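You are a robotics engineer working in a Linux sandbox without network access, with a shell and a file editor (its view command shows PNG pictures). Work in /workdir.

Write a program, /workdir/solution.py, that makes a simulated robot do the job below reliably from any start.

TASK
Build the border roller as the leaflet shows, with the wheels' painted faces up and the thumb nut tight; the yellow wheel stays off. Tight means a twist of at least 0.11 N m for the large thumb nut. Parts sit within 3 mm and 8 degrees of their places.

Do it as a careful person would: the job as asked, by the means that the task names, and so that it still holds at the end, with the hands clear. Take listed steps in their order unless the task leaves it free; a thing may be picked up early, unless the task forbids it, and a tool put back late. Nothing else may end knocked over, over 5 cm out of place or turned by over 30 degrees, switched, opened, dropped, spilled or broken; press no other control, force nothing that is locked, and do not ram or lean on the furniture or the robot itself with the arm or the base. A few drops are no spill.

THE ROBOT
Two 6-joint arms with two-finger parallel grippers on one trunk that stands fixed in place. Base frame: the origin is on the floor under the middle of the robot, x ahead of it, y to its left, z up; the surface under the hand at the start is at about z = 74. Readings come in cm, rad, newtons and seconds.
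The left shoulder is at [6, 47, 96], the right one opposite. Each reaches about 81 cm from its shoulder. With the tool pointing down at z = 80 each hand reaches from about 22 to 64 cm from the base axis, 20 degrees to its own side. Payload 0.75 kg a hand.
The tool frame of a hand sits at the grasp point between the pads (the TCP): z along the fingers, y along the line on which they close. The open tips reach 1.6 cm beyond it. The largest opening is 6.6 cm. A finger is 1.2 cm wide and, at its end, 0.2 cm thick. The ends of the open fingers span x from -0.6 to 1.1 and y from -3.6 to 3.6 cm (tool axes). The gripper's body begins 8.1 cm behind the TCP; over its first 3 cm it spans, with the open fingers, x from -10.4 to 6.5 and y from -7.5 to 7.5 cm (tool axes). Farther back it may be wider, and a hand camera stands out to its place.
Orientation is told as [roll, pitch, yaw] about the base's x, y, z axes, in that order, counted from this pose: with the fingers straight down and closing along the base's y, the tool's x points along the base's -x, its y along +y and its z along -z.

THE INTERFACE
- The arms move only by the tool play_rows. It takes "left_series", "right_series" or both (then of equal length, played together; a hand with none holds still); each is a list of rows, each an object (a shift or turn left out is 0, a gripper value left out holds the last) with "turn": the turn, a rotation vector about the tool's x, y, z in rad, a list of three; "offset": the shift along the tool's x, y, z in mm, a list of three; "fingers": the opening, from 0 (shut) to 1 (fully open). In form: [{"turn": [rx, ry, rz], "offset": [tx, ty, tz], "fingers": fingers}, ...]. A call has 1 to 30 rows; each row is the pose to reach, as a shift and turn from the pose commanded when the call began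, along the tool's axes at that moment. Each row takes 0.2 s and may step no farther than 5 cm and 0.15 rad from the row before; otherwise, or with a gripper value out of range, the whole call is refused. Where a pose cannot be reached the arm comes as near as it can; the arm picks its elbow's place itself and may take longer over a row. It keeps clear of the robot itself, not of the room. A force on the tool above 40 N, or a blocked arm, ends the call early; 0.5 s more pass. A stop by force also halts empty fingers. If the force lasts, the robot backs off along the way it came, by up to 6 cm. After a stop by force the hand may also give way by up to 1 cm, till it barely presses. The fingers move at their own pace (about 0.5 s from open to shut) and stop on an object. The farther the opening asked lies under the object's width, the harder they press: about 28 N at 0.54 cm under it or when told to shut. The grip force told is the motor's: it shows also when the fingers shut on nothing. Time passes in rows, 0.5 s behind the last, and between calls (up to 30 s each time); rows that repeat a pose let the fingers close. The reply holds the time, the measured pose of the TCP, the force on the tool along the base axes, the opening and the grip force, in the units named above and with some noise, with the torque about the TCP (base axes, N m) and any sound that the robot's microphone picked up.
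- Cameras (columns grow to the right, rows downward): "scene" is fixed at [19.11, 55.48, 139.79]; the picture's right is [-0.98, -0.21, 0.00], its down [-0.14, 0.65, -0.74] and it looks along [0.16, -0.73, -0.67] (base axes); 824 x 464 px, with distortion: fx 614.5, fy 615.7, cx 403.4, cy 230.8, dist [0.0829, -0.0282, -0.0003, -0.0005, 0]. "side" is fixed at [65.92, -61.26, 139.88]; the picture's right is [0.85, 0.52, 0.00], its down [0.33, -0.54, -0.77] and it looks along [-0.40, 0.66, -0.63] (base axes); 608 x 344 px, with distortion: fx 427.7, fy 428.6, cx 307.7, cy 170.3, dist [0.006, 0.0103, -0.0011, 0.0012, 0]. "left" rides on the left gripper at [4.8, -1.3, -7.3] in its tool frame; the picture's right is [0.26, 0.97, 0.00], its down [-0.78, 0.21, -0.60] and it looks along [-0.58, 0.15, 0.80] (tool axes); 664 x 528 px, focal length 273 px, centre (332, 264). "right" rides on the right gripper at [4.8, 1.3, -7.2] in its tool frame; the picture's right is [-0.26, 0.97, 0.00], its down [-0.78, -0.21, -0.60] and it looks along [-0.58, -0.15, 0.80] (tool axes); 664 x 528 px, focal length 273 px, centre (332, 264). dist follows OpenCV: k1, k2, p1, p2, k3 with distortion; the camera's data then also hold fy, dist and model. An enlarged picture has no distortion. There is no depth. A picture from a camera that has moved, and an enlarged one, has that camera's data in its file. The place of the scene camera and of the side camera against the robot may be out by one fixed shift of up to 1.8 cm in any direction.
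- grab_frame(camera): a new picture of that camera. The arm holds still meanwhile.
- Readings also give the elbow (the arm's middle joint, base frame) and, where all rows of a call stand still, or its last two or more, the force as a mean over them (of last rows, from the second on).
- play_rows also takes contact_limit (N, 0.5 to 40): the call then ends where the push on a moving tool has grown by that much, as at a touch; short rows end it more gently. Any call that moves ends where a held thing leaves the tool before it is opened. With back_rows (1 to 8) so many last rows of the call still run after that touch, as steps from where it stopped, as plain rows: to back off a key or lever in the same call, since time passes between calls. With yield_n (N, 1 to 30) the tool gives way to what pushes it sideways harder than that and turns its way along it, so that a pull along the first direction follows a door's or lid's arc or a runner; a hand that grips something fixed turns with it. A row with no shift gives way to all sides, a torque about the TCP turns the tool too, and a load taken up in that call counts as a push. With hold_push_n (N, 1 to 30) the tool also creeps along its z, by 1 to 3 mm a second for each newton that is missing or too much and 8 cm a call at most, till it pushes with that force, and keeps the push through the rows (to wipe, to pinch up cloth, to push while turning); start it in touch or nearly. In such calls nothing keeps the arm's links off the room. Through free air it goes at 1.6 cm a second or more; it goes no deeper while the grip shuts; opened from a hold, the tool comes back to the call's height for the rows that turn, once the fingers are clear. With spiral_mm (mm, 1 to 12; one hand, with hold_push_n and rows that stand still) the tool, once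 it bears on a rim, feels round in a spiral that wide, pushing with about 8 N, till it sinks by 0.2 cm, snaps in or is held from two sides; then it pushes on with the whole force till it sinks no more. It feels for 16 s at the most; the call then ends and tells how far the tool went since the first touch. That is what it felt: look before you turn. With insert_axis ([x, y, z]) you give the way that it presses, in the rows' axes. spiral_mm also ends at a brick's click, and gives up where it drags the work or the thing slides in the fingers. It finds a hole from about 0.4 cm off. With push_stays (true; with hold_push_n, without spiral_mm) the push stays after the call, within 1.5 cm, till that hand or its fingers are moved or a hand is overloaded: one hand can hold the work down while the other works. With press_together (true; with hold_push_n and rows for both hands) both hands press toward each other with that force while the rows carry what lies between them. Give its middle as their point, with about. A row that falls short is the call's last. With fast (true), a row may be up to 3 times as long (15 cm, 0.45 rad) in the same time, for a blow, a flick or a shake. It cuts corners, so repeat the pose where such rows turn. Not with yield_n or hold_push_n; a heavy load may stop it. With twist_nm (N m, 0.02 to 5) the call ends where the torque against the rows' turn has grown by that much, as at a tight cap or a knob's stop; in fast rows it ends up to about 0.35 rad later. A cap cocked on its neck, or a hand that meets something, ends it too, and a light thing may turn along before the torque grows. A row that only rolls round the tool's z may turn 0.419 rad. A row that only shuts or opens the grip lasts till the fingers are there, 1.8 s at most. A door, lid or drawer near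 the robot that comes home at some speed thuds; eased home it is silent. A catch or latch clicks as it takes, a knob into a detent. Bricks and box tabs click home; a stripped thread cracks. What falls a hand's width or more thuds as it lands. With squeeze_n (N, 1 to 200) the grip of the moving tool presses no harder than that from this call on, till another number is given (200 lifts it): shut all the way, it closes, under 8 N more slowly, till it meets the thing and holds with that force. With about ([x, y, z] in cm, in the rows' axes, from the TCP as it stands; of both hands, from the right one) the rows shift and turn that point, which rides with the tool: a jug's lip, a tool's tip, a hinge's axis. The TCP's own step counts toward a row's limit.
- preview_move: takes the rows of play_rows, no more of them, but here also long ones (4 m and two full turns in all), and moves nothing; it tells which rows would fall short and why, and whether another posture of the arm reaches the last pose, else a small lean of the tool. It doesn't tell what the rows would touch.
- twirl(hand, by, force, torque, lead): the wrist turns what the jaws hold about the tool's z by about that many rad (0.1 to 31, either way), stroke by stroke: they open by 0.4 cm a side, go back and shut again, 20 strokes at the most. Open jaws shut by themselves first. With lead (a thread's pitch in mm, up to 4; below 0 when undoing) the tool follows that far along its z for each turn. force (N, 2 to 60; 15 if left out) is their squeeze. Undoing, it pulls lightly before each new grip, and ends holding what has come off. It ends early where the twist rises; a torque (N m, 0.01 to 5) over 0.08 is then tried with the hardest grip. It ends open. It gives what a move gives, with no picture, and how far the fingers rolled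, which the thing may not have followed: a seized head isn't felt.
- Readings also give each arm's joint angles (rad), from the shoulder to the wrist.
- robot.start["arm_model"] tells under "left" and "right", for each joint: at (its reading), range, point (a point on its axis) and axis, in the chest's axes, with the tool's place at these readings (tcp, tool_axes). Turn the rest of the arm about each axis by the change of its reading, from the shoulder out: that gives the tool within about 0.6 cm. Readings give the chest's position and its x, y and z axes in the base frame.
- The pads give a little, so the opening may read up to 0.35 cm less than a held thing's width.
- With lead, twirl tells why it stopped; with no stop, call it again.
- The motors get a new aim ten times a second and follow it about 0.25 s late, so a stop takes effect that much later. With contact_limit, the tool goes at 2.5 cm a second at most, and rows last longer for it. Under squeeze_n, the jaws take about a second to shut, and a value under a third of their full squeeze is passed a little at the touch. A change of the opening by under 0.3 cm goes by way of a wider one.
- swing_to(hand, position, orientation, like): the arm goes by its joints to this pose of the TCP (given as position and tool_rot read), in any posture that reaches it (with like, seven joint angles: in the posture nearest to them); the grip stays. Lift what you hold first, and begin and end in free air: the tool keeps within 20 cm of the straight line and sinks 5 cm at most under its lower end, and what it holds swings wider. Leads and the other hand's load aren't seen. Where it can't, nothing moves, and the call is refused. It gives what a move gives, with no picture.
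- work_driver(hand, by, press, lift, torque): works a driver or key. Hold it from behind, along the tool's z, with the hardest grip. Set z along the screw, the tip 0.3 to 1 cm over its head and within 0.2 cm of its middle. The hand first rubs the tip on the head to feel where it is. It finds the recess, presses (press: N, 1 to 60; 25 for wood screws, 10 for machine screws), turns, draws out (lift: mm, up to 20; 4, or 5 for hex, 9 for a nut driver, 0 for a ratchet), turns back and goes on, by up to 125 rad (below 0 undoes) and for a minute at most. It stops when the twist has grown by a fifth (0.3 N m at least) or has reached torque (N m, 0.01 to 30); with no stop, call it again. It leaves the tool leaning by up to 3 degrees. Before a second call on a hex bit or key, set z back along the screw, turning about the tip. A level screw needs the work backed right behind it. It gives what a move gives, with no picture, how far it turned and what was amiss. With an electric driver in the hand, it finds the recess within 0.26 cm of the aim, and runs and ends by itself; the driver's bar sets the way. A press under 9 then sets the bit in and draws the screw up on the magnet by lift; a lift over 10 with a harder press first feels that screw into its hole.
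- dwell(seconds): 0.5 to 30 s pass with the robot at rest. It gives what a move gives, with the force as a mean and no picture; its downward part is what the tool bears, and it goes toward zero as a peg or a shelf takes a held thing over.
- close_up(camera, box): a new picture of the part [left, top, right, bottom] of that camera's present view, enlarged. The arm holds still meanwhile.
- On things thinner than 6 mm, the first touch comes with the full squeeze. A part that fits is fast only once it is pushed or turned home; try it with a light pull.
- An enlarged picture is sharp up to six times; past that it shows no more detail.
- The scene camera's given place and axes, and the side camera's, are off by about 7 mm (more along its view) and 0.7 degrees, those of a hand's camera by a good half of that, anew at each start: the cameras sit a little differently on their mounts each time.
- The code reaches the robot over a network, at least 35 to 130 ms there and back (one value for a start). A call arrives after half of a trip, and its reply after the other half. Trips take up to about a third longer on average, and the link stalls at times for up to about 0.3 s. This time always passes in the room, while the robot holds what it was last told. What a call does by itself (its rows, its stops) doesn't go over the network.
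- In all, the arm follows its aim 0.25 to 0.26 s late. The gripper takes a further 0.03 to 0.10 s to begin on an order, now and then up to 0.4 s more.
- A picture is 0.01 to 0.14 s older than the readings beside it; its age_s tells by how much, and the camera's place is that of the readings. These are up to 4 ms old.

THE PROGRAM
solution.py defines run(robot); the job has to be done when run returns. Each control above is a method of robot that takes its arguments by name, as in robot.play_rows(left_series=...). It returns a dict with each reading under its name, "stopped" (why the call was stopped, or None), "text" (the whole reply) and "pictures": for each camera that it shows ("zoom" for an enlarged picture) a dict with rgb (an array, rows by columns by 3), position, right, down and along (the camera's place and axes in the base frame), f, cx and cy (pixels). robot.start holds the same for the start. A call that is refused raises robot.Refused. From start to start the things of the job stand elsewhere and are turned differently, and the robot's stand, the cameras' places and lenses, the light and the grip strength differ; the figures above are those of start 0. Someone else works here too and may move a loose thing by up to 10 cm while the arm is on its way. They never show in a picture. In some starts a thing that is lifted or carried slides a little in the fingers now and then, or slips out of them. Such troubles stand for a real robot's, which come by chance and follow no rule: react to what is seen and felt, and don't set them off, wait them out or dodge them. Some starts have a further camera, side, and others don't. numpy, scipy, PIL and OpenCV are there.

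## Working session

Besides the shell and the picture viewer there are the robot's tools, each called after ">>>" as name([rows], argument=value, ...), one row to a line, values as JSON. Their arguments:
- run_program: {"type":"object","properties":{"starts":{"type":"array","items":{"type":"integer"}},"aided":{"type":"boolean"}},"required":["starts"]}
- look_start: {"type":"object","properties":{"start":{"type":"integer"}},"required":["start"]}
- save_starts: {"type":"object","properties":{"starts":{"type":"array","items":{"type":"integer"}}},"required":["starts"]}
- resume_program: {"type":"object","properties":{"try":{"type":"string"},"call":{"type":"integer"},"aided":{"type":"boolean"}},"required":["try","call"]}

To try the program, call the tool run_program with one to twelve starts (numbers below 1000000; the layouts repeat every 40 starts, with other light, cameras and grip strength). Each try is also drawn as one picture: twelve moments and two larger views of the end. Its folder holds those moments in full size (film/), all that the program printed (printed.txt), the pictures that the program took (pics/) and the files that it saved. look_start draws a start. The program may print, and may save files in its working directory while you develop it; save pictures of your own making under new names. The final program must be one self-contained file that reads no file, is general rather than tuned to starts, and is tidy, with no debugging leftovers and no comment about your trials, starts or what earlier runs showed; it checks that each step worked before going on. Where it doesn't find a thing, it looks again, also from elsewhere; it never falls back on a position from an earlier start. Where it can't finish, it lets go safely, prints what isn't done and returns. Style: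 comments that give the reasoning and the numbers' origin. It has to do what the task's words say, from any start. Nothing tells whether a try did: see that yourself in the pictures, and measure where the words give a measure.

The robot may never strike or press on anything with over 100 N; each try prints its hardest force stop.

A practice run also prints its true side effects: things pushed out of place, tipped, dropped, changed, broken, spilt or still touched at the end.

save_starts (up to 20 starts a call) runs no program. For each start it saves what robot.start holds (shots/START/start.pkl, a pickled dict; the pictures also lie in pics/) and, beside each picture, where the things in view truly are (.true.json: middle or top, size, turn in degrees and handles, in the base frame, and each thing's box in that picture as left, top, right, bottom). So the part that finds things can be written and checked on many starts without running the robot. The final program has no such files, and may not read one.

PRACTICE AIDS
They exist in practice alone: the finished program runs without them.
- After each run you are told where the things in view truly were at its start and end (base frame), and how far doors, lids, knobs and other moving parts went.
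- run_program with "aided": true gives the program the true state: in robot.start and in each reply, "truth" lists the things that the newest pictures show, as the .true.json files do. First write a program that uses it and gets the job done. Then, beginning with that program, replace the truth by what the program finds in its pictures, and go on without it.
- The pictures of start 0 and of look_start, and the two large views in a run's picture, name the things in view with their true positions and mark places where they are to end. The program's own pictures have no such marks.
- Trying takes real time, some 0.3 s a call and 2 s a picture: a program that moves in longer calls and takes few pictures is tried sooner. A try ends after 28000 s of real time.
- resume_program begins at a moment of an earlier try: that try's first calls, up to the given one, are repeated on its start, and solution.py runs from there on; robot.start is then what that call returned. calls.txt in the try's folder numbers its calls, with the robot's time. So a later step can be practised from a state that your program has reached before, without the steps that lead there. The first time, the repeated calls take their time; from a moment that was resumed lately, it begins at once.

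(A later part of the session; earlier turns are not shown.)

View /workdir/runs/056_start396/film.png

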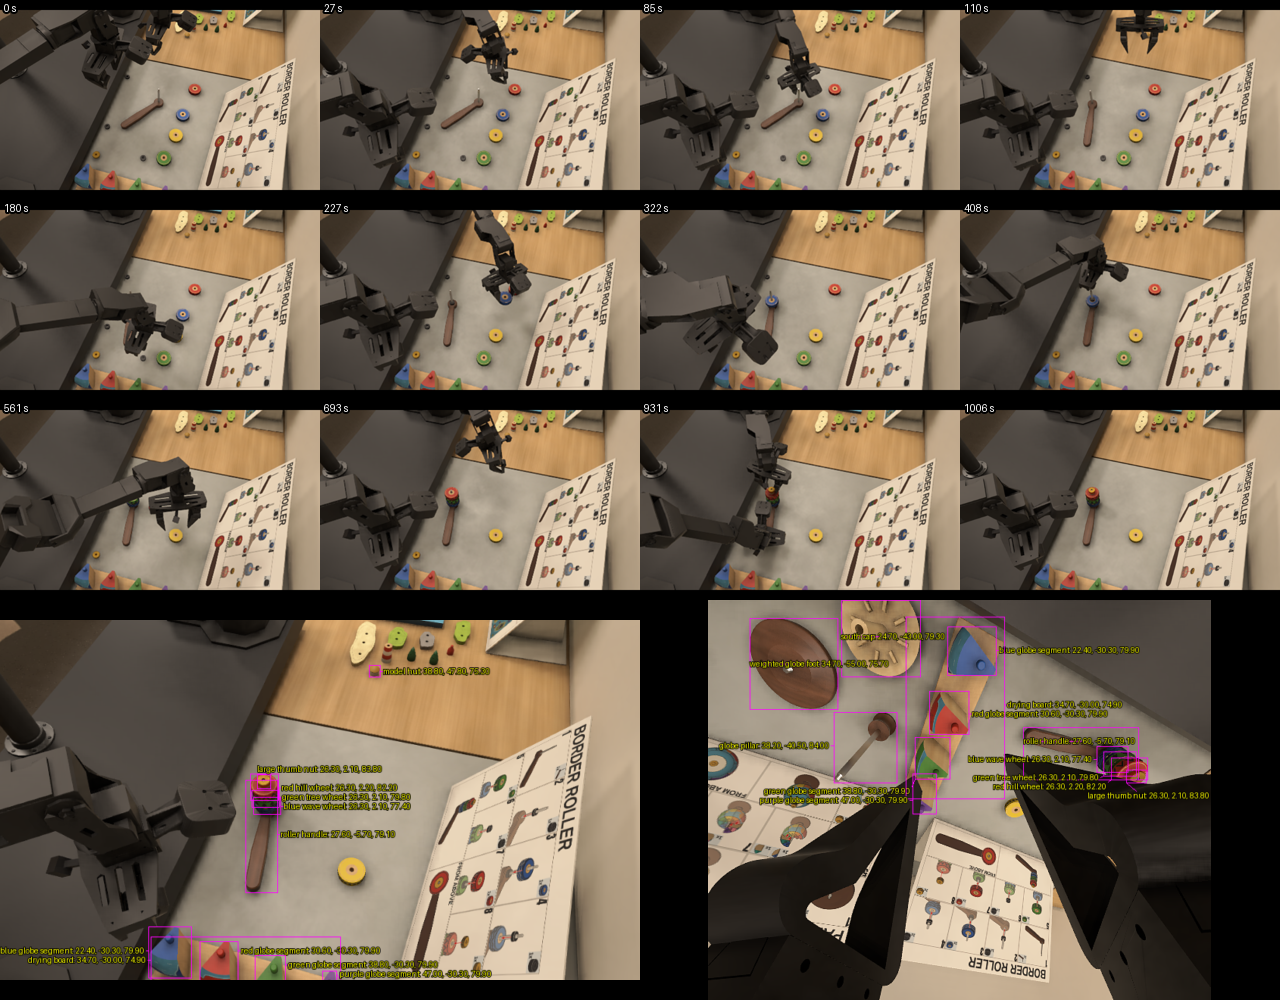

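View /workdir/dev/stacksheet.png

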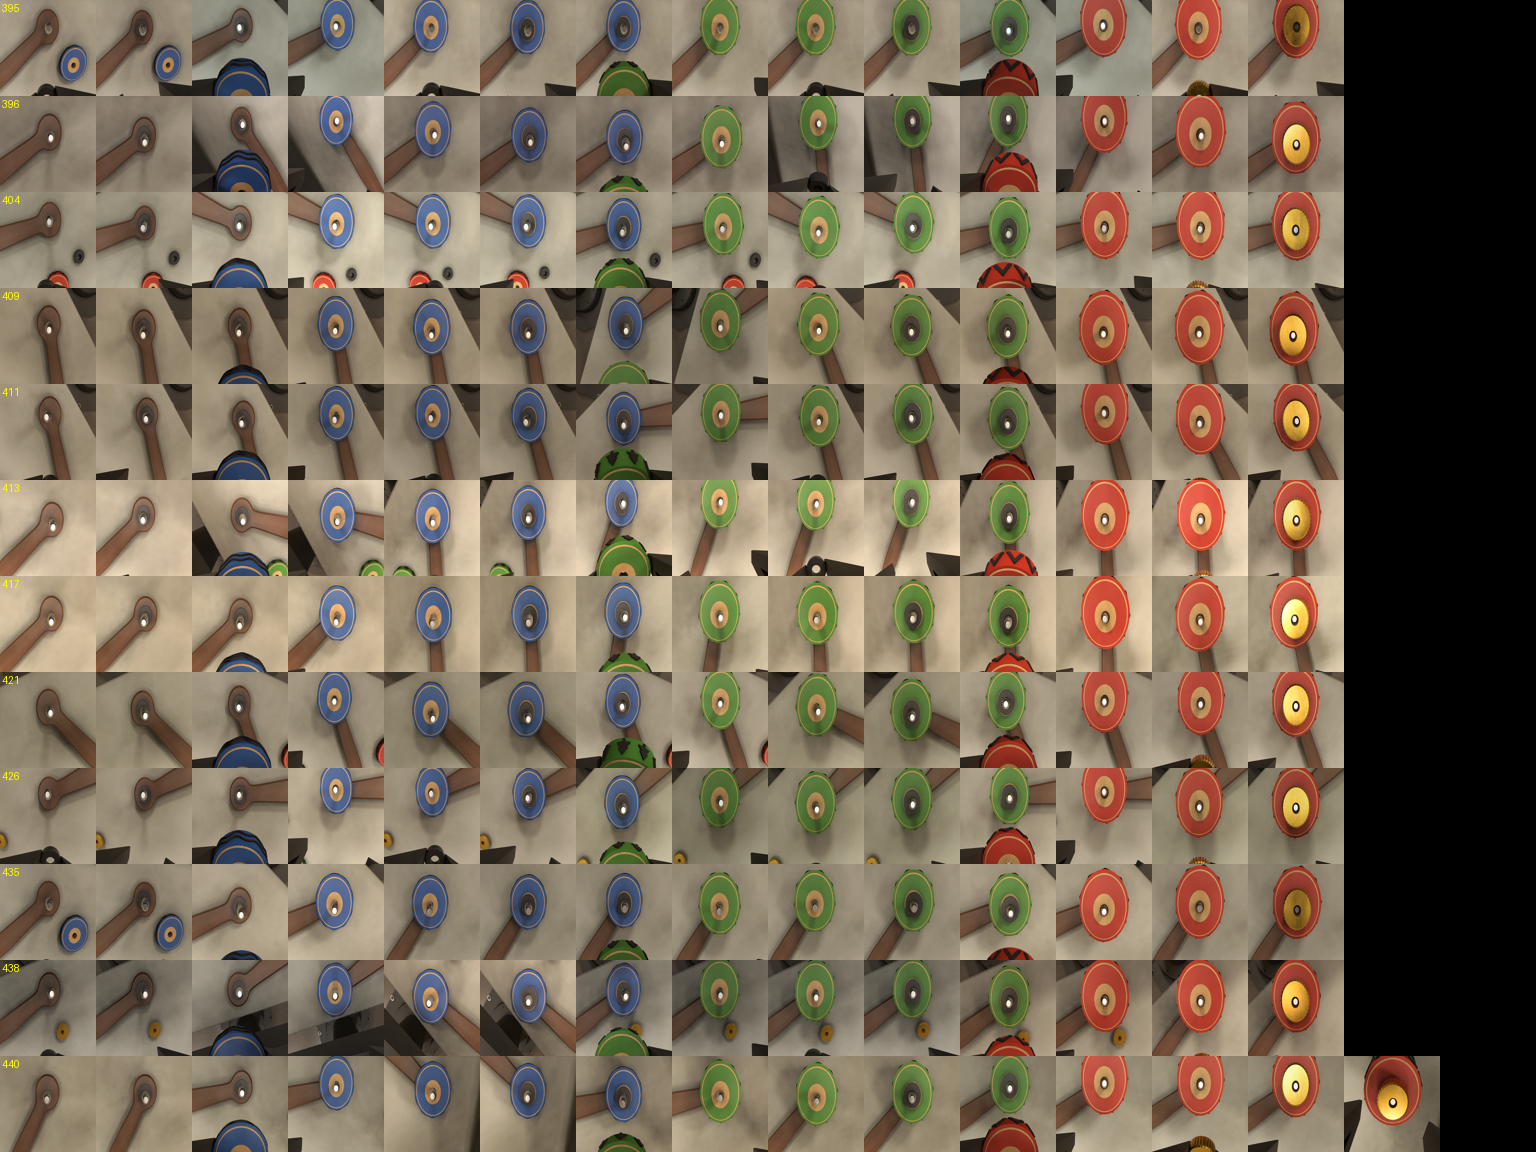

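```bash
cd /workdir; head -5 runs/056_start396/calls.txt | cut -c1-250; grep -n -i "stop\|thud" runs/056_start396/calls.txt | cut -c1-200 | head -30; ls runs/056_start396/pics | grep png | wc -l; cat dev/zs.py; cat src/e_job.py
```

```text
1 1.3 s play_rows
2 2.0 s swing_to
3 3.2 s play_rows
4 4.0 s swing_to
5 6.7 s play_rows
160
import glob,re,sys
from PIL import Image, ImageDraw
d,lo,hi=sys.argv[1],int(sys.argv[2]),int(sys.argv[3]); S=int(sys.argv[4]) if len(sys.argv)>4 else 170
num=lambda p:int(re.search(r'/(\d+)_[a-z]+\.png',p).group(1))
ps=[p for p in sorted(glob.glob(f'runs/{d}/pics/*_zoom.png'),key=num) if lo<=num(p)<=hi]
cols=1400//S
s=Image.new('RGB',(cols*S,((len(ps)+cols-1)//cols)*S))
for i,p in enumerate(ps):
    im=Image.open(p).convert('RGB').resize((S,S)); ImageDraw.Draw(im).text((3,3),str(num(p)),fill=(255,255,0)); s.paste(im,((i%cols)*S,(i//cols)*S))
s.save('dev/two.png'); print(len(ps))


# ---------------------------------------------------------------- the job

# Survey poses of the left hand (x, y, height above the table, yaw, lean), mirrored for the
# right. Together they see all that the arms reach, and they differ enough in every joint to
# tell the joint offsets apart.
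SURVEY = [(32, 20, 30, 0.0, -0.35), (46, 22, 28, 0.0, -0.3), (42, 12, 21, 1.6, -0.15),
          (36, 3, 20, -0.3, 0.15), (28, 20, 20, -1.0, 0.0), (46, 12, 20, -2.0, -0.2),
          (44, 8, 19, -3.0, -0.35), (30, 22, 22, -2.8, -0.2)]
PARK = (27, 30, 32)
ATTEMPTS = 12

# The nut drops 0.45 cm over the tip before the thread begins, and runs down 0.6 cm more at
# 1 mm a turn. The wrist rolls 3.05 rad either way, so eight strokes do.
NUT_LEAD_IN = 0.45
NUT_SEATED = stack_height(len(ORDER)) + 0.1    # its top; it bears on the axle's shoulder
NUT_GRIP = FINGER_TIP - 0.9                    # the TCP over its top: the tips stay 0.5 cm off the wheel
STROKE = 2.6
# The twist read includes about 0.05 N m of the wrist's friction and as much of noise, so
# TWIST_ENOUGH, read twice running, leaves a margin over the 0.11 N m asked. The turning goes
# on to TWIST_AIM unless the fingers slip on the knurl, and never past TWIST_MOST.
TWIST_ENOUGH, TWIST_AIM, TWIST_MOST = 0.22, 0.28, 0.38

Load = namedtuple("Load", "arm thing hold R")    # a thing in the hand, and how it was picked


def grip(arm, shape, **options):
    """Shuts the fingers, waiting again if they are late, and checks what they hold. The pads
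    give by up to 0.35 cm. A thing whose rims were not seen may be caught any way round."""
    for _ in range(3):
        arm.jaws(0, **options)
        if arm.width < 2 * shape.radius + 0.1:
            break
    say("  grip", arm.width) #DEV
    if not (2 * shape.radius - 0.6 if shape.rims else 0.4) < arm.width < 2 * shape.radius + 0.3:
        raise Setback("the fingers did not close on the part")


def draw_back(R):
    """A camera that leans by over 12 degrees would look past what is straight below it, so
    for a look the hand draws back by this much for each cm of its height."""
    return min(0, R[2, 0] + 0.2) * heading(yaw_of(R))


class Job(Planner):
    def __init__(self, robot):
        super().__init__([Arm(robot, "left"), Arm(robot, "right")])
        self.robot = robot
        self.busy = list(self.arms)     # the arms that are not parked
        self.holder = None              # the arm that holds the handle
        self.load = None
        self.sightings = []
        self.leads = []                 # where the next part may be if it has tumbled
        self.surveys = 0
        self.tight = False

    # ---- getting about

    def rise(self, arm):
        if flat_distance(above(arm.p, 3), arm.p) > 0 and arm.p[2] < TABLE + 5:
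            arm.move(above(arm.p, 3))
        lack = TABLE + TRAVEL_HEIGHT + FINGER_TIP - arm.p[2]
        if lack > 1:
            arm.move(arm.p + lack * UP)

    def park(self, arm):
        self.rise(arm)
        p = at((PARK[0], arm.sign * PARK[1]), PARK[2])
        arm.travel(p, attitude(arm.outward(p)))
        self.busy.remove(arm)

    def go_over(self, arm, p, R, opening=None):
        """Brings the hand over p at the travel height, or to p if that is higher."""
        other = self.other_arm(arm)
        if other in self.busy and other is not self.holder:
            self.park(other)
        if arm not in self.busy:
            self.busy.append(arm)
        self.rise(arm)
        if not arm.anchored:
            arm.anchor()
        arm.travel(above(p, max(0, TABLE + TRAVEL_HEIGHT + FINGER_TIP - p[2])), R, opening)

    @contextmanager
    def trying(self, arm, p, R):
        """Notes the pose of a step that goes wrong, so that another is preferred next time."""
        try:
            yield
        except Setback:
            self.room.failed.append((arm, p, R))
            raise

    # ---- looking

    def survey(self):
        """Looks the table over with both hands, calibrates them and finds the things. The
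        poses shift from one survey to the next."""
        views, shift = [], self.surveys % 3
        self.surveys += 1
        for arm in self.arms:
            for x, y, height, yaw, lean in SURVEY:
                p = at((x - 2 * shift, arm.sign * (y + 3 * shift)), height + 2 * shift)
                self.go_over(arm, p, attitude(arm.sign * (yaw + 0.2 * shift), lean), OPENING)
                views.append(arm.look())
            if arm.clear is None:
                learn_camera(arm, views[-len(SURVEY):])
        pickle.dump((self.robot.start, [(v.arm.side, v.q, dict(rgb=v.raw, f=v.f, cx=v.middle[0], cy=v.middle[1])) for v in views]), open(f"survey{self.surveys}.pkl", "wb")) #DEV
        loose = [kind for kind in PAINTS if kind not in ORDER[:self.built]]
        seen = []
        for find in (lambda: find_wheels(views, loose), lambda: find_small_parts(views, plan_view(views))):
            new = find()
            self.sightings = calibrate(self.arms, self.sightings + new)
            seen += [s for s in new if any(s is kept for kept in self.sightings)]
            for view in views:
                view.update()
        plan = plan_view(views)
        handle = find_handle(views, plan, self.room.leaflet + 3 if self.room else np.inf)
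        self.leads = find_leads(views, plan, ORDER[self.built]) if self.built < len(ORDER) else []
        for view in views:
            view.raw = view.rgb = None    # later calibrations need only their poses
        if handle is None:
            raise Setback("the handle is not to be seen")
        self.handle = handle
        self.parts = [part for part in dict.fromkeys(s.thing for s in seen)
                      if flat_distance(part.p, handle.p) > HEAD.radius]
        self.room = self.room or Room(plan, self.others())
        self.room.widen(self.others())
        say("survey", [(t.kind, t.p[:2].round(1).tolist()) for t in self.others()], np.degrees(self.handle.way).round(), find_handle.score, round(calibrate.rms, 2), [round(float(v), 1) for v in list(vars(self.room).values())[2:]]) #DEV
        for a in self.arms: say("  errors", a.errors[:6] * 57.3, a.errors[6:9] * 10, a.errors[9:] * 57.3) #DEV

    def missing(self):
        """The parts still to go on that were not found on the table."""
        return list((Counter(ORDER[self.built:]) - Counter(part.kind for part in self.parts)).elements())

    def lacks_next(self):
        return self.built < len(ORDER) and all(part.kind != ORDER[self.built] for part in self.parts)

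    def take_stock(self, wary=False):
        """Surveys, twice if a part does not show. After a mishap the next part may have got
        onto the axle or have tumbled, and the nut may have come off."""
        for _ in range(2):
            self.survey()
            if any(part.kind == "nut" for part in self.parts):
                self.built = min(self.built, ORDER.index("nut"))
            if wary and self.built < len(ORDER):
                self.search(ORDER[self.built])
            if not self.missing():
                break

    def search(self, kind):
        """Looks closely at the parts of that kind, and if one is lacking, at the axle and the
        leads. If it is lacking still, the survey is believed after all."""
        surveyed = [part for part in self.parts if part.kind == kind]
        for part in surveyed:
            self.parts.remove(part)
            self.examine(kind, part.p)
        if kind in self.missing():
            costs = np.array([self.look_costs(arm, self.handle.p) for arm in self.arms])
            side, yaw = cheapest(costs)
            if costs.min() < IMPOSSIBLE and self.next_is_on(self.arms[side], ATTITUDES[0, yaw]):
                self.built += 1
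                return
        leads = [p for p in self.leads if self.room.is_new(kind, p, self.others())]
        say("  leads", [p[:2].round(1).tolist() for p in leads]) #DEV
        for point in leads[:6]:
            if kind in self.missing():
                self.examine(kind, point)
        if kind in self.missing():
            self.parts += [part for part in surveyed if not self.knows(part)]

    def knows(self, part):
        """Whether a part is noted at its place. Two parts' middles are at least 1.4 cm apart."""
        return any(flat_distance(part.p, other.p) < 1.2 for other in self.parts)

    def examine(self, kind, point):
        """Looks down on the point. Notes and returns the part that lies there, if any."""
        cost, arm, p, R = self.overhead(point)
        if cost >= IMPOSSIBLE:
            return None
        self.go_over(arm, p, R, OPENING)
        part = find_lying(arm.look(at(point, 1), SHAPES[kind].radius + 4), kind, point)
        say("  examined", kind, point[:2], "->", part and (part.p[:2], part.lie, np.degrees(part.way).round())) #DEV
        if part and not self.knows(part):
            self.parts.append(part)
            self.room.widen([part])
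            return part
        return None

    def find_part(self, arm, part, reach):
        """Looks whether the part is still within `reach` of its place, and notes where."""
        centre = arm.look(part.p, part.shape.radius + reach + 0.5).locate(part, reach)
        if centre is None:
            raise Setback(f"the {part.kind} part is not where or as it was")
        part.p = centre

    def find_work(self, view, reach):
        """Finds the handle by the widest face that shows from above: the last wheel's, or
        else the handle's head."""
        count = self.built // 2 * 2
        expected = at(self.handle.p, stack_height(count))
        centre, _, match = view.fit(STACKED_WHEEL if count else HEAD, expected, reach)
        say("  work", 10 * (centre - expected)[:2], round(match, 2)) #DEV
        if match < 0.42:
            raise Setback("the handle is not where it was")
        self.handle.p = at(centre, AXLE.height)

    def look_down(self, arm, R):
        """A view straight down the axle, with the tool upright at the yaw of R."""
        R = attitude(yaw_of(R))
        p = self.handle.p - R @ view_offset(arm)
        self.go_over(arm, p + UP, R)
        arm.move(p, R)
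        return arm.look(self.handle.p, 3.0)

    def find_tip(self, arm, R):
        """The axle's tip is small, so the work under it is found first."""
        view = self.look_down(arm, R)
        with self.trying(arm, arm.p, arm.R):
            self.find_work(view, 1.5)
            tip, _, match = view.fit(AXLE, self.handle.p, 0.3)
            say("  tip", 10 * (tip - self.handle.p)[:2], round(match, 2)) #DEV
            if match < 0.3:
                raise Setback("the axle's tip is not to be seen")
        self.handle.p = tip

    def next_is_on(self, arm, R):
        """Whether the next part sits round the axle at its height, a wheel with its paint up.
        From above, the height shows only in the size, to about 0.3 cm."""
        kind = ORDER[self.built]
        expected = at(self.handle.p, NUT_SEATED + 0.4 if kind == "nut" else stack_height(self.built + 1))
        view = self.look_down(arm, R)
        centre, match = view.fit_level(STACKED[kind], expected, 0.8)
        say("  on?", kind, 10 * (centre - expected), round(match, 2), view.kind_at(SHAPES[kind], centre)) #DEV
        return match > 0.4 and view.kind_at(SHAPES[kind], centre) == kind

    def find_in_hand(self, arm, shape, expected):
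        """The middle of the held part's top face and its axis, in the tool's frame."""
        centre, axis = arm.p + arm.R @ expected[0], arm.R @ expected[1]
        view = arm.look(centre, shape.radius + 0.9)
        # Edges behind the part can lead a wide search astray, so a narrow one competes with it.
        fits = [view.fit(shape, centre, 0.7 * share, 0.6 * share, 0.3 * share, axis) for share in (0.15, 0.45, 1)]
        centre, axis, match = max(fits, key=lambda fit: fit[2])
        found = arm.R.T @ (centre - arm.p), arm.R.T @ axis
        say("  in hand", 10 * (found[0] - expected[0]), 57.3 * (found[1] - expected[1]), round(match, 2), "at", found[0], "w", arm.width) #DEV
        if match < 0.5:
            raise Setback("the part does not sit well in the fingers")
        self.load = self.load._replace(hold=found)
        return found

    def find_way(self, arm):
        """Looks across the handle's far end, 2.8 cm wide. Notes and returns by how much its heading differs."""
        step = np.radians(0.5)
        turns = step * np.arange(-40, 41)
        points = at(self.handle.p, 1.2) + np.linspace(12, 16, 9)[:, None, None] * heading(self.handle.way + turns)
        brown = np.median(hue_distance(arm.look().sample(points), BROWN), axis=0) < 0.2
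        say("  way", "".join(".#"[int(b)] for b in brown), np.degrees(turns[brown].mean())) #DEV
        # The floor beyond the table's edge is brown too: the stretch nearest the middle counts.
        stretches = ndimage.label(brown)[0]
        across = turns[stretches == stretches[np.argmin(np.abs(turns) + ~brown)]]
        if not 2 < step * len(across) * HOLD_AT < 4:
            raise Setback("the handle's far end is not where it was")
        self.handle.way += across.mean()
        return across.mean()

    def find_nut(self, arm, height, reach):
        """The middle of the nut's top, on the axle. The work gives a little in the hand that
        holds it, so its place is noted anew."""
        expected = at(self.handle.p, height)
        top, match = arm.look(expected, NUT.radius + reach + 0.4).fit_level(NUT, expected, reach)
        say("  nut", 10 * (top - at(self.handle.p, NUT_SEATED)), round(match, 2)) #DEV
        if match < 0.5:
            raise Setback("the nut is not on the axle")
        self.handle.p = at(top, AXLE.height)
        return top

    # ---- handling

    def close_on(self, arm, shape, p, R):
        """Comes down to p in ever shorter steps, each of which corrects the last, and grips."""
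        for height in (1.8, 0.7):
            arm.move(above(p, height), R)
        arm.settle(p, R)
        say("  closing", 10 * (arm.p - p)) #DEV
        if np.linalg.norm(arm.p - p) > 0.5:
            raise Setback("the fingers do not get to the part")
        grip(arm, shape)

    def approach(self, arm, thing, R):
        """Comes down over the thing with open fingers, finding it from afar and from near."""
        offset, back = grip_offset(thing.shape, R), draw_back(R)
        self.go_over(arm, thing.p + offset + TRAVEL_HEIGHT * back, R, jaw_opening(thing.shape))
        if thing is self.handle:
            self.find_work(arm.look(at(thing.p, stack_height(self.built)), 5.0), 2.0)
            arm.move(thing.p + offset + 5.5 * UP + AXLE.height * back, R)
            self.find_work(arm.look(at(thing.p, stack_height(self.built)), 3.5), 0.8)
        elif not thing.shape.rims:    # it has just been examined
            self.go_over(arm, thing.p + offset, R)
            arm.move(above(thing.p + offset, 4.5), R)
        else:
            self.find_part(arm, thing, 2.0)
            if back.any():
                self.go_over(arm, thing.p + offset, R)
            arm.move(above(thing.p + offset, 3.5), R)
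            self.find_part(arm, thing, 0.8)

    def pick(self, arm, thing, R):
        """Grips the thing. Returns its hold: its top's middle and its axis in the tool's frame."""
        say("PICK", thing.kind, thing.p[:2], arm.side, np.degrees(yaw_of(R)).round(), np.degrees(np.arcsin(-R[2, 0])).round()) #DEV
        offset = grip_offset(thing.shape, R)
        with self.trying(arm, thing.p + offset, R):
            self.approach(arm, thing, R)
            # The robot keeps off its platform by its own readings, which are some millimetres
            # out. Right next to it, the 1.2 cm wide fingers may have to grip off the middle.
            for shy in (0, 0.15, 0.3):
                p = thing.p + offset + (shy, 0, 0)
                if arm.reaches(p - (0.1, 0, 0), R):
                    break
                say("  shy", shy) #DEV
            else:
                raise Setback(f"the fingers cannot get at the {thing.kind} part")
            self.close_on(arm, thing.shape, p, R)
        self.load = Load(arm, thing, (arm.R.T @ (thing.p - arm.p), arm.R.T @ UP), R)
        return self.load.hold

    def upright(self, hold, R):
        """The tool axes nearest to R with which the held part stands upright."""
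        return rot(np.cross(R @ hold[1], UP)) @ R

    def bring(self, arm, hold, top, R, **options):
        """Moves the held thing's top to that point. Returns how far it is off."""
        arm.move(top - R @ hold[0], R, **options)
        return arm.p + arm.R @ hold[0] - top

    def let_go(self, arm):
        self.load = None
        arm.jaws(arm.width + 1.8)
        self.rise(arm)

    def set_down(self, spot, R):
        arm, thing, hold, _ = self.load
        top = at(spot, thing.shape.height)
        if thing is self.handle:
            self.bring(arm, hold, at(arm.p + arm.R @ hold[0], AXLE.height + HANDLE_LIFT), arm.R, pace=1.0)
            self.bring(arm, hold, top + HANDLE_LIFT * UP, R, pace=1.5)
        else:
            self.go_over(arm, top - R @ hold[0], R)
        R = self.upright(hold, R)
        for height in (3.5, 2.6, 1.7, 0.8, -0.1):
            miss = self.bring(arm, hold, above(top, height), R, learn=height > 0)
            say("    lower", height, 10 * miss) #DEV
            if thing is self.handle and miss[2] > 0.6:    # its axle has slid down in the fingers
                break
        say("  set down", 10 * miss) #DEV
        thing.p = at(top + miss, thing.shape.height)
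        self.let_go(arm)

    def shift(self, carry):
        """Takes the handle or a part to another spot on the table."""
        say("SHIFT to", carry.spot[:2], np.degrees(wrap(yaw_of(carry.put_R) - yaw_of(carry.pick_R))).round(), "cost", round(carry.cost)) #DEV
        self.pick(carry.arm, carry.thing, carry.pick_R)
        self.set_down(carry.spot, carry.put_R)
        if carry.thing.lie != "upright":
            self.look_after(carry)

    def look_after(self, carry):
        """Looks how a tumbled part lies after the carry. On its edge, its top face is on the
        side that the hand has turned it to."""
        part = carry.thing
        self.parts.remove(part)
        found = self.examine(part.kind, carry.spot)
        if found is None:
            raise Setback(f"the {part.kind} part did not stay where it was put")
        top = carry.put_R @ carry.pick_R.T @ (-UP if part.lie == "flipped" else heading(part.way))
        if found.lie == "on edge" and heading(found.way) @ top < -0.5:
            found.way += np.pi

    def tip(self, carry):
        """Stands a part on its edge or lays it down, and looks how it lies then."""
        say("TIP to", carry.spot - TABLE * UP, np.degrees(yaw_of(carry.put_R)).round(), carry.put_R[2], "cost", round(carry.cost)) #DEV
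        arm, part, R = carry.arm, carry.thing, carry.put_R
        top, up = self.pick(arm, part, carry.pick_R)
        if arm.width < 2 * part.shape.radius - 0.6:
            raise Setback(f"the {part.kind} part has turned in the fingers")
        p = carry.spot - R @ (top - part.shape.height / 2 * up)
        self.go_over(arm, p, R)
        for height in (2.0, 0.8, 0):
            arm.move(above(p, height), R, learn=height > 0)
        say("  tipped", 10 * (arm.p - p)) #DEV
        self.let_go(arm)
        self.look_after(carry)

    def enter(self, R):
        """Brings the load's hole over the axle's tip and lowers it. Returns the tool's axes
        if it went on, and None if it came to rest on the tip."""
        arm, part, hold, _ = self.load
        self.find_tip(arm, R)
        entry = self.handle.p + part.shape.height * UP
        self.bring(arm, hold, entry + 2.2 * UP, self.upright(hold, R))
        hold = self.find_in_hand(arm, part.shape, hold)
        R = self.upright(hold, R)
        for height in (1.3, 0.8, 0.4):
            self.bring(arm, hold, entry + height * UP, R)
        say("  aimed", 10 * (arm.p + arm.R @ hold[0] - entry - height * UP)) #DEV
        for depth in (0.0, 0.3, 0.6) if part.kind == "nut" else (0.5, 1.0):
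            self.bring(arm, hold, entry - depth * UP, R, pace=0.5, learn=False)
        # A part that rests on the tip holds the hand up, or else gives way in the fingers.
        hold = self.find_in_hand(arm, PIERCED_SPACER if part.kind == "spacer" else part.shape, hold)
        sunk = entry[2] - (arm.p + arm.R @ hold[0])[2]
        say("    sunk", round(10 * sunk, 1)) #DEV
        return R if sunk > (NUT_LEAD_IN if part.kind == "nut" else depth) / 2 else None

    def thread(self, carry):
        """Puts a part on the axle: a ring down to the stack, the nut down to the thread."""
        say("THREAD cost", round(carry.cost), np.degrees(yaw_of(carry.put_R)).round()) #DEV
        arm, part = carry.arm, carry.thing
        hold = self.pick(arm, part, carry.pick_R)
        self.rise(arm)
        self.find_in_hand(arm, part.shape, hold)
        for _ in range(3):
            R = self.enter(carry.put_R)
            if R is not None:
                break
        else:
            raise Setback(f"the {part.kind} part does not go over the axle")
        hold, self.load = self.load.hold, None      # the axle holds it now
        if part.kind != "nut":
            seat = at(self.handle.p, stack_height(self.built + 1) + 0.2)
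            for depth, pace in ((1.8, 0.5), (2.6, 0.5), (AXLE.height, 1.5)):
                top = np.maximum(self.handle.p + (part.shape.height - depth) * UP, seat)
                miss = self.bring(arm, hold, top, R, pace=pace, learn=False)
                say("    down", 10 * miss) #DEV
                if miss[2] > 0.7 or top[2] == seat[2]:
                    break
        self.let_go(arm)
        self.parts.remove(part)
        if not self.next_is_on(arm, R):
            raise Setback(f"the {part.kind} part is not on the axle")
        self.built += 1

    def hold_handle(self, arm, R):
        """Grips the handle's far end."""
        handle = self.handle
        say("HOLD", arm.side, np.degrees(np.arcsin(-R[2, 0])).round()) #DEV
        self.go_over(arm, hold_place(handle.p, handle.way, R) + TRAVEL_HEIGHT * draw_back(R), R, OPENING)
        R = rot(self.find_way(arm) * UP) @ R
        p = hold_place(handle.p, handle.way, R)
        self.go_over(arm, p, R)
        arm.move(p + 4 * UP, R)
        self.close_on(arm, GRIP, p, R)
        arm.relax()
        self.holder = arm

    def slide(self, carry):
        """Slides the work aside. The far end is lifted just off the mat; the head stays on it."""
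        arm, start = carry.arm, self.handle.p
        turn = rot_vector(carry.put_R @ carry.pick_R.T)
        say("SLIDE to", carry.spot[:2], np.degrees(turn[2]).round(), "cost", round(carry.cost)) #DEV
        self.hold_handle(arm, carry.pick_R)
        lever, R = arm.p + 0.3 * UP - start, arm.R
        for share in np.linspace(0, 1, 5):
            turned = rot(share * turn)
            arm.move(start + share * (carry.spot - start) + turned @ lever, turned @ R, pace=0.6, learn=False)
            say("    slid", arm.p - (start + share * (carry.spot - start) + turned @ lever), arm.width) #DEV
        arm.move(arm.p - 0.3 * UP, learn=False)
        self.free_hands()

    def reach_nut(self, arm):
        """Comes down from free air until the open fingers stand round the nut."""
        R = attitude(arm.outward(self.handle.p) + STROKE)
        self.go_over(arm, self.handle.p, R, jaw_opening(NUT))
        top = self.find_nut(arm, NUT_SEATED + 0.3, 1.2)
        for height in (2.5, 1.0, 0.3):
            arm.move(top + (NUT_GRIP + height) * UP, R)
        return top

    def grip_nut(self, arm, top, squeeze):
        """Rolls the open fingers back and grips the nut afresh. Returns where its top is."""
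        arm.relax()
        arm.roll_to(-STROKE, 0.4)
        top = self.find_nut(arm, top[2] - TABLE, 0.6)
        arm.settle(top + NUT_GRIP * UP, attitude(yaw_of(arm.R)))
        say("   moved", 10 * (arm.p - top - NUT_GRIP * UP)) #DEV
        arm.relax()
        grip(arm, NUT, squeeze_n=squeeze)
        return top

    def run_down(self, arm):
        """Turns the nut stroke by stroke until the twist rises. The grip is light, but firm
        enough for twice the twist that ends the stroke."""
        top = self.reach_nut(arm)
        for _ in range(12):
            last, top = top, self.grip_nut(arm, top, 20)
            if top[2] > last[2] - 0.03 and top[2] - TABLE > NUT_SEATED + 0.3:
                # The thread has not taken yet: bear on it with a few newtons.
                arm.move(arm.p - 0.15 * UP, learn=False)
            free = arm.roll_to(STROKE, 0.3, twist_nm=0.1)
            if arm.width < NUT.radius:
                raise Setback("the fingers slipped off the nut")
            arm.jaws(jaw_opening(NUT))
            if not free:
                return
        raise Setback("the nut does not run down")

    def tighten(self, arm):
        """Turns the nut in small steps with the hardest grip. Returns whether it is tight."""
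        top = self.grip_nut(arm, self.reach_nut(arm), 200)
        twists = [0.0, 0.0]
        if top[2] - TABLE < NUT_SEATED + 0.4:
            for step in range(1, 25):
                if not arm.roll_to(-STROKE + 0.03 * step, 0.1):
                    break
                twists.append(arm.twist)
                if (twists[-1] > TWIST_MOST or min(twists[-2:]) > TWIST_AIM
                        or sum(twist > TWIST_ENOUGH for twist in twists) > 5):
                    break
        arm.jaws(jaw_opening(NUT))
        say("  TWIST", max(map(min, twists, twists[1:])), twists) #DEV
        return twists[-1] > TWIST_MOST or max(map(min, twists, twists[1:])) > TWIST_ENOUGH

    def screw(self):
        """One hand keeps the handle from turning while the other runs the nut down and tightens it."""
        costs = self.screw_costs(self.handle.p, self.handle.way)
        if costs.min() >= IMPOSSIBLE:
            raise Trouble("the handle lies where it cannot be held while the nut is turned")
        arm = self.arms[costs.argmin()]
        say("SCREW", arm.side, costs) #DEV
        holder = self.other_arm(arm)
        lean = self.hold_costs(holder, self.handle.p, self.handle.way).argmin()
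        self.hold_handle(holder, hold_poses(self.handle.p, self.handle.way)[1][lean])
        for _ in range(4):
            self.run_down(arm)
            self.tight = self.tighten(arm)
            if self.tight:
                return
        raise Setback("the nut does not come tight")

    def free_hands(self):
        """Puts a load back where it was picked, lets go of all else, and gets the hands into free air."""
        if self.load and self.load.arm.width > 0.3:
            self.set_down(self.load.thing.p, self.load.R)
        self.load = None
        for arm in sorted(self.busy, key=lambda arm: arm is self.holder):
            arm.jaws(arm.width + 1.8, squeeze_n=200)
            self.rise(arm)
            arm.anchor()
            if self.holder:
                self.park(arm)
        self.holder = None

    def do(self, carry):
        {"thread": self.thread, "shift": self.shift, "tip": self.tip, "slide": self.slide}[carry.how](carry)

    def build(self):
        """From wherever the work stands to its end."""
        wary = self.surveys > 0
        self.take_stock(wary)
        for _ in range(3):
            carry = self.handle_carry()
            if carry is None:
                break
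            self.do(carry)
            self.take_stock(wary)    # the handle may have turned in the grip, or brushed a part
        relays = 0
        while self.built < len(ORDER):
            if self.lacks_next():
                self.take_stock(wary=True)
                if self.lacks_next():
                    raise Trouble(f"the {ORDER[self.built]} part is not to be seen")
                continue
            carry = self.next_carry()
            if carry.cost >= IMPOSSIBLE or relays > 9:
                raise Trouble(f"the {ORDER[self.built]} part cannot be brought to the axle")
            self.do(carry)
            relays = 0 if carry.how == "thread" else relays + 1
        self.screw()


def run(robot):
    job = Job(robot)
    for _ in range(ATTEMPTS):
        try:
            job.free_hands()
            job.build()
            break
        except (Setback, robot.Refused, ValueError) as setback:    # the last: a search that comes up empty
            print(f"Looking again: {setback}.")
            say("SETBACK", setback) #DEV
        except Trouble as trouble:
            print(f"Giving up: {trouble}.")
            say("TROUBLE", trouble) #DEV
            break
    for _ in range(3):
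        try:
            job.free_hands()
            for arm in list(job.busy):
                job.park(arm)
            break
        except (Setback, Trouble, robot.Refused) as setback:
            print(f"While clearing the hands: {setback}.")
    if job.tight:
        print("The roller is built and its nut is tight.")
    else:
        steps = [f"putting on the {kind} part" for kind in ORDER[job.built:]] + ["tightening the nut"]
        print(f"Not done: {', '.join(steps)}.")
```

```bash
cd /workdir; python3 dev/zs.py 056_start438 0 200 140; cp dev/two.png dev/z438.png; python3 dev/zs.py 056_start396 0 600 116; cp dev/two.png dev/z396.png
```

```text
18
71
```

View /workdir/dev/z396.png

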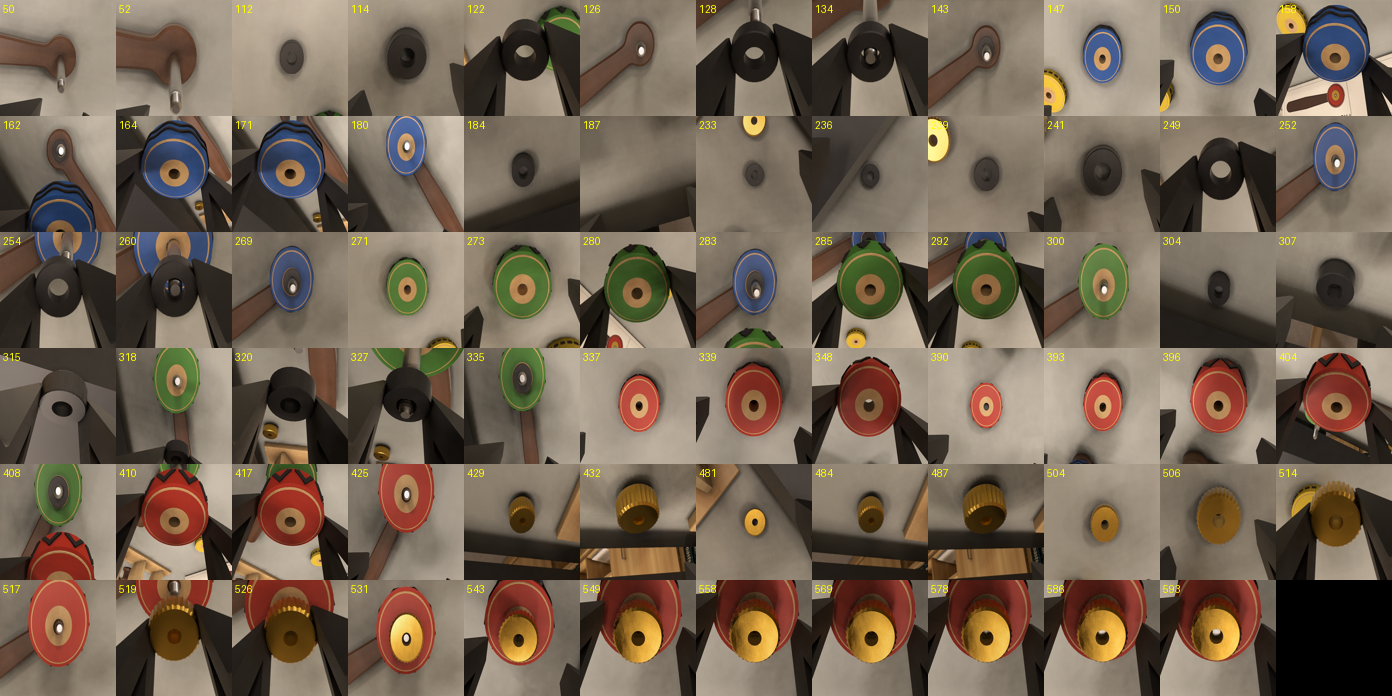

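View /workdir/runs/056_start438/film.png

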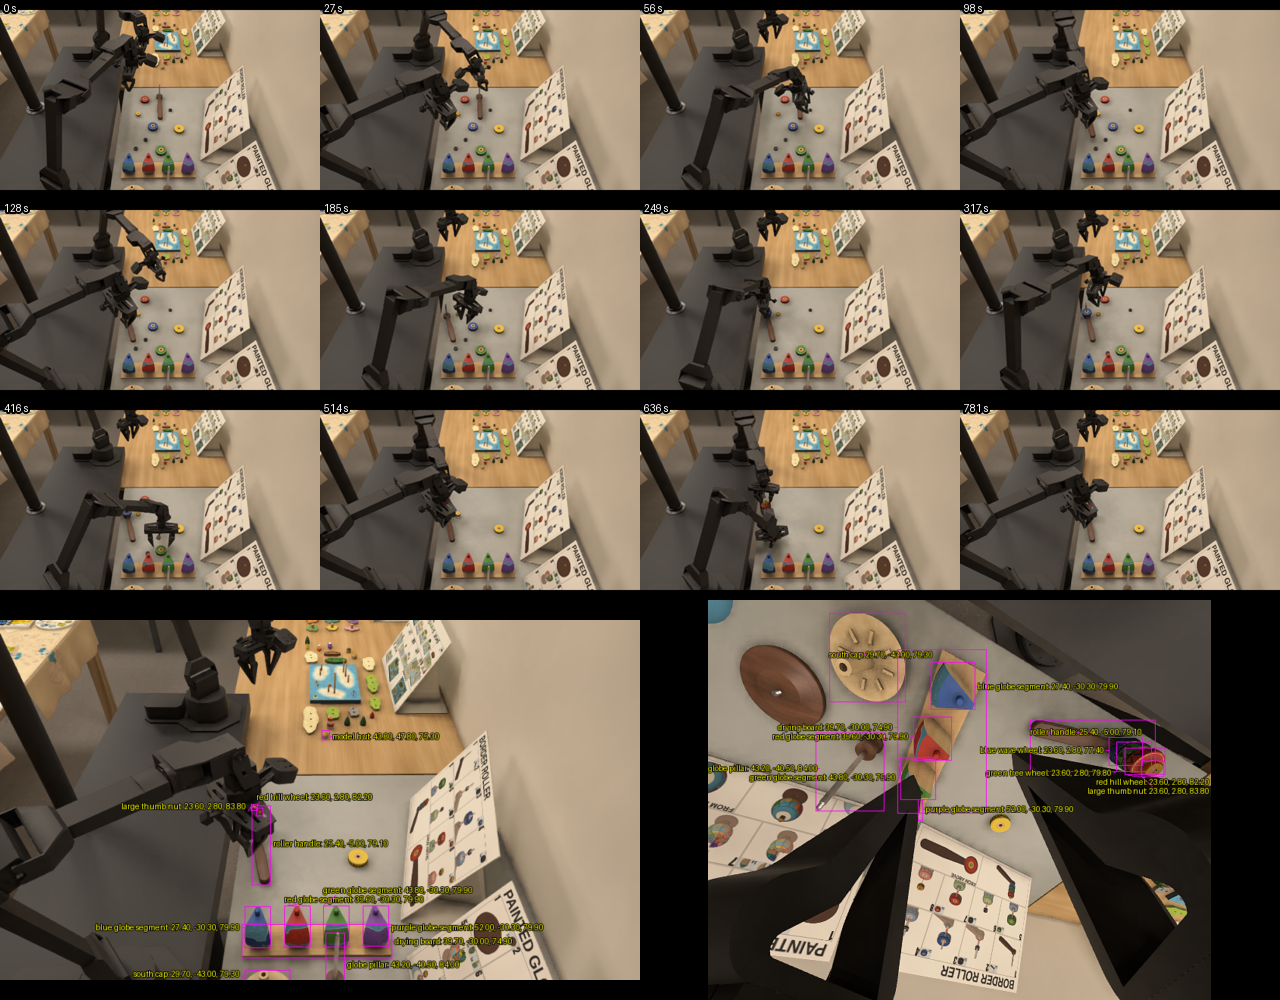

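```bash
cd /workdir; cmp solution.py runs/056_start438/solution.py && echo "delivered file = the file that was run"; python3 -m pyflakes solution.py; grep -n -i "pickle\|open(\|imwrite\|say(\|truth\|#DEV\|earlier run\|trial\|start [0-9]\|TODO" solution.py; grep -n "^import\|^from\|print(" solution.py; sed -n 1,40p solution.py; echo ....; grep -n "#" solution.py | sed -n 1,110p | cut -c1-170
```

```text
delivered file = the file that was run
11:from collections import Counter, namedtuple
12:from contextlib import contextmanager
14:import cv2
15:import numpy as np
16:from scipy import ndimage
17:from scipy.optimize import least_squares
18:from scipy.spatial.transform import Rotation
1724:            print(f"Looking again: {setback}.")
1726:            print(f"Giving up: {trouble}.")
1735:            print(f"While clearing the hands: {setback}.")
1737:        print("The roller is built and its nut is tight.")
1740:        print(f"Not done: {', '.join(steps)}.")
"""Builds the border roller: spacer, blue, spacer, green, spacer, red wheel, thumb nut.

Both hand cameras survey the table, which also calibrates the arms. The handle is moved to
where both hands can work on it, and each part is picked, measured in the fingers, threaded on
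and checked from above. Then one hand holds the handle while the other screws the nut tight.
After any step that fails, the table is surveyed afresh: a part that has tumbled is turned back,
and what keeps the hand from a part is moved aside.

Lengths are in cm and angles in rad, in the base frame, unless a comment says otherwise.
"""
from collections import Counter, namedtuple
from contextlib import contextmanager

import cv2
import numpy as np
from scipy import ndimage
from scipy.optimize import least_squares
from scipy.spatial.transform import Rotation

TABLE = 74.0
PLATFORM = 17.5, 10.5                    # the front and the height of the robot's own, as preview_move keeps them
UP = np.array([0.0, 0.0, 1.0])
TOOL_DOWN = np.diag([-1.0, 1.0, -1.0])   # the tool's axes at roll = pitch = yaw = 0
JOINTS = [0, 1, 3, 4, 5, 6]              # the third joint reading is a dummy
OPENING = 6.6
FINGER_TIP = 1.6                         # how far the tips reach beyond the TCP
WRIST = 20.0                             # how far the wrist lies behind it
PAD_MIDDLE = 0.3                         # the hand cameras show the tips to span tool x = -0.2 to 0.85


class Trouble(Exception):
    """The job cannot go on."""


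class Setback(Exception):
    """A step did not work; the things have to be looked at afresh."""


def rot(vector):
    return Rotation.from_rotvec(vector).as_matrix()
....
21:PLATFORM = 17.5, 10.5                    # the front and the height of the robot's own, as preview_move keeps them
23:TOOL_DOWN = np.diag([-1.0, 1.0, -1.0])   # the tool's axes at roll = pitch = yaw = 0
24:JOINTS = [0, 1, 3, 4, 5, 6]              # the third joint reading is a dummy
26:FINGER_TIP = 1.6                         # how far the tips reach beyond the TCP
27:WRIST = 20.0                             # how far the wrist lies behind it
28:PAD_MIDDLE = 0.3                         # the hand cameras show the tips to span tool x = -0.2 to 0.85
85:# ---------------------------------------------------------------- the arms
133:    # Command minus reading of each joint after it has moved in its minus and in its plus
134:    # direction. Friction makes the two differ; gravity shifts both at shoulder and elbow.
146:        self.anchored = False  # whether `command` is known for sure
153:        self.clear = None      # where in its picture the open fingers leave the view free
312:        # Off its axis the wide lens stretches a ball by 1 / cos of the angle.
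319:# ---------------------------------------------------------------- seeing
321:# A round thing is known by its rims: radius, depth under the top face, and the arc that shows.
322:# An arc is a range of the cosine between the rim's outward normal and the way to the camera.
323:# The sizes were measured in enlarged pictures. It is gripped with the fingertips `tips` above
324:# what it stands on, and the pads' middle line meeting its axis `bite` above them.
331:AXLE = Shape(0.4, 10.3, [(0.2, 0, ALL), (0.3, 0.1, (-1, 0.3))], 6.0)    # gripped on its plain shank
332:GRIP = Shape(1.4, 1.8, [])                                     # the handle's far end
333:STACKED_WHEEL = WHEEL._replace(rims=WHEEL.rims[1:])            # the axle hides the hole
335:PIERCED_SPACER = SPACER._replace(rims=[(0.44, 0, (-0.2, 1)), *SPACER.rims[1:3]])    # the axle hides its far side
338:COLLAR = NUT._replace(rims=[(0.7, 0, ALL)])                    # on the nut's underside
340:# Hues as (log red/green, log blue/green) against the grey mat, measured likewise.
343:BROWN, WOOD, BOARD = (0.29, -0.13), (0.2, -0.33), (0.3, -0.55)    # handle, bare table, drying board
347:FLIPPED = {"nut": FLIPPED_NUT, **dict.fromkeys(PAINTS, FLIPPED_WHEEL)}    # a spacer may lie either way
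377:        # An overexposed channel is taken to be as bright as the brightest.
397:        face = self.colour(centre, 0.5 if shape is FLIPPED_NUT else 0.75)    # between hole and rim
401:            # Seen from straight above the brass glints: it outshines the mat, or is overexposed.
404:        # The wooden hub tells a wheel from the leaflet's prints, whose hubs are olive.
425:        # Rising along the line of sight leaves the thing's place in the picture alone.
448:        # Cross-entropy search: draw poses, keep the best, draw again from their spread.
453:        fine = max(0.012, 0 if rise else 0.02 * size, 0.8 / scale)    # the distance may be 2 % out
477:# ---------------------------------------------------------------- finding the things
479:# The table is searched on this grid, which spans what the two arms reach.
483:# The handle's half width along its length, from the axle.
564:    # What the task tells of the errors: 2 to 6 degrees in all, and a camera some
565:    # millimetres and under a degree off its mount. The places are hardly held at all.
666:    # On its edge, it shows as a rectangle of its diameter by its thickness.
671:    for darkness in (0.47, 0.53, 0.6):    # between a spacer's glint and its shadow
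680:                # The nut's bulk lies towards its top. A wheel's top is not told from here.
690:    hidden = GRID[..., 0] < PLATFORM[0] + 2    # with its shadow
719:# ---------------------------------------------------------------- room to move
721:ARM_LENGTH = 60.6       # shoulder to wrist, from the arm model
722:REACH = 59.3            # the elbow is never quite straight
723:EASY_REACH = 55.5       # beyond this the elbow grows hard to set finely
724:TRAVEL_HEIGHT = 13.5    # of the fingertips: over the axle (10.3) and the globe segments (10.9)
725:HANDLE_LIFT = 4.5       # the handle travels low, but over the parts even when the arm sags
730:# The underside of the gripper's body, from the task's figures, then the hand camera and the wrist.
736:# The least and the wanted room, and the weight of its lack.
806:        self.failed = []    # arm, place and tool axes of the steps that went wrong
809:        # The leaflet's white foot is not surely told from the mat, so it is taken to begin
810:        # right behind the farthest thing. The drying board is the wood to the right.
867:        # The robot keeps room for wide open jaws by its own readings, which are up to 1 cm out.
869:        # The trace of one set of axes in the other is over 2.9 where they differ by under 18 degrees.
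883:# ---------------------------------------------------------------- choosing what to do
885:ORDER = ["spacer", "blue", "spacer", "green", "spacer", "red", "nut"]    # from the leaflet
887:TURNS = np.radians(np.arange(-120, 121, 15))    # of the handle as it is moved, in the steps of YAWS
888:HOLD_AT = 14.5          # how far from the axle the second hand holds the handle
890:ARMS_APART = 19.0       # the gripper's body spans 10.4 to one side and 7.5 to the others
891:HAND_ROOM = 12.0        # a part farther off is not under the leaning hand's camera
893:# In the units of Room.cost: leaning the tool, each extra carry, and what is done only for want of another way.
898:# The hand leans from -40 to about 58 degrees before it meets the table, so a part is turned over
899:# in two steps, by way of its edge. These are the leans before and after a step. To stand, the
900:# part needs a right angle; from its edge it settles flat if 25 degrees are left.
904:# What is done with a thing ("thread", "shift", "tip" or "slide"), by which arm, the tool axes at
905:# the start and at the end, and where on the table it goes.
940:        self.parts, self.handle, self.room = [], None, None    # parts: those lying on the table
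941:        self.built = 0                                         # how much of ORDER is on the axle
1064:            onward = 2 * self.laying_costs(part, spots).min(1, keepdims=True)    # there are two steps to come
1066:        # The part's new heading is the yaw of the put less that of the pick against its old one.
1097:        if all(option.cost >= IMPOSSIBLE for option in options):    # another part may have to make way
1106:        costs = shortfall(tips[:, 0] - PLATFORM[0], 0, 8, 1)    # room for the open fingers at the lowest wheel
1108:        # About half of the parts need a relay for each arm that does not reach the axle.
1130:        # Its weight makes the handle pivot between the pads and trail its far end, unless
1131:        # the jaws close along it, to within about 30 degrees.
1170:# ---------------------------------------------------------------- the job
1172:# Survey poses of the left hand (x, y, height above the table, yaw, lean), mirrored for the
1173:# right. Together they see all that the arms reach, and they differ enough in every joint to
1174:# tell the joint offsets apart.
1181:# The nut drops 0.45 cm over the tip before the thread begins, and runs down 0.6 cm more at
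1182:# 1 mm a turn. The wrist rolls 3.05 rad either way, so eight strokes do.
1184:NUT_SEATED = stack_height(len(ORDER)) + 0.1    # its top; it bears on the axle's shoulder
1185:NUT_GRIP = FINGER_TIP - 0.9                    # the TCP over its top: the tips stay 0.5 cm off the wheel
1187:# The twist read includes about 0.05 N m of the wrist's friction and as much of noise, so
1188:# TWIST_ENOUGH, read twice running, leaves a margin over the 0.11 N m asked. The turning goes
1189:# on to TWIST_AIM unless the fingers slip on the knurl, and never past TWIST_MOST.
1192:Load = namedtuple("Load", "arm thing hold R")    # a thing in the hand, and how it was picked
1216:        self.busy = list(self.arms)     # the arms that are not parked
1217:        self.holder = None              # the arm that holds the handle
1220:        self.leads = []                 # where the next part may be if it has tumbled
1224:    # ---- getting about
1260:    # ---- looking
1286:            view.raw = view.rgb = None    # later calibrations need only their poses
1399:        # Edges behind the part can lead a wide search astray, so a narrow one competes with it.
1414:        # The floor beyond the table's edge is brown too: the stretch nearest the middle counts.
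1432:    # ---- handling
1451:        elif not thing.shape.rims:    # it has just been examined
1466:            # The robot keeps off its platform by its own readings, which are some millimetres
1467:            # out. Right next to it, the 1.2 cm wide fingers may have to grip off the middle.
1503:            if thing is self.handle and miss[2] > 0.6:    # its axle has slid down in the fingers
1553:        # A part that rests on the tip holds the hand up, or else gives way in the fingers.
1570:        hold, self.load = self.load.hold, None      # the axle holds it now
1634:                # The thread has not taken yet: bear on it with a few newtons.
1700:            self.take_stock(wary)    # the handle may have turned in the grip, or brushed a part
1723:        except (Setback, robot.Refused, ValueError) as setback:    # the last: a search that comes up empty
python3.13: No module named pyflakes
```

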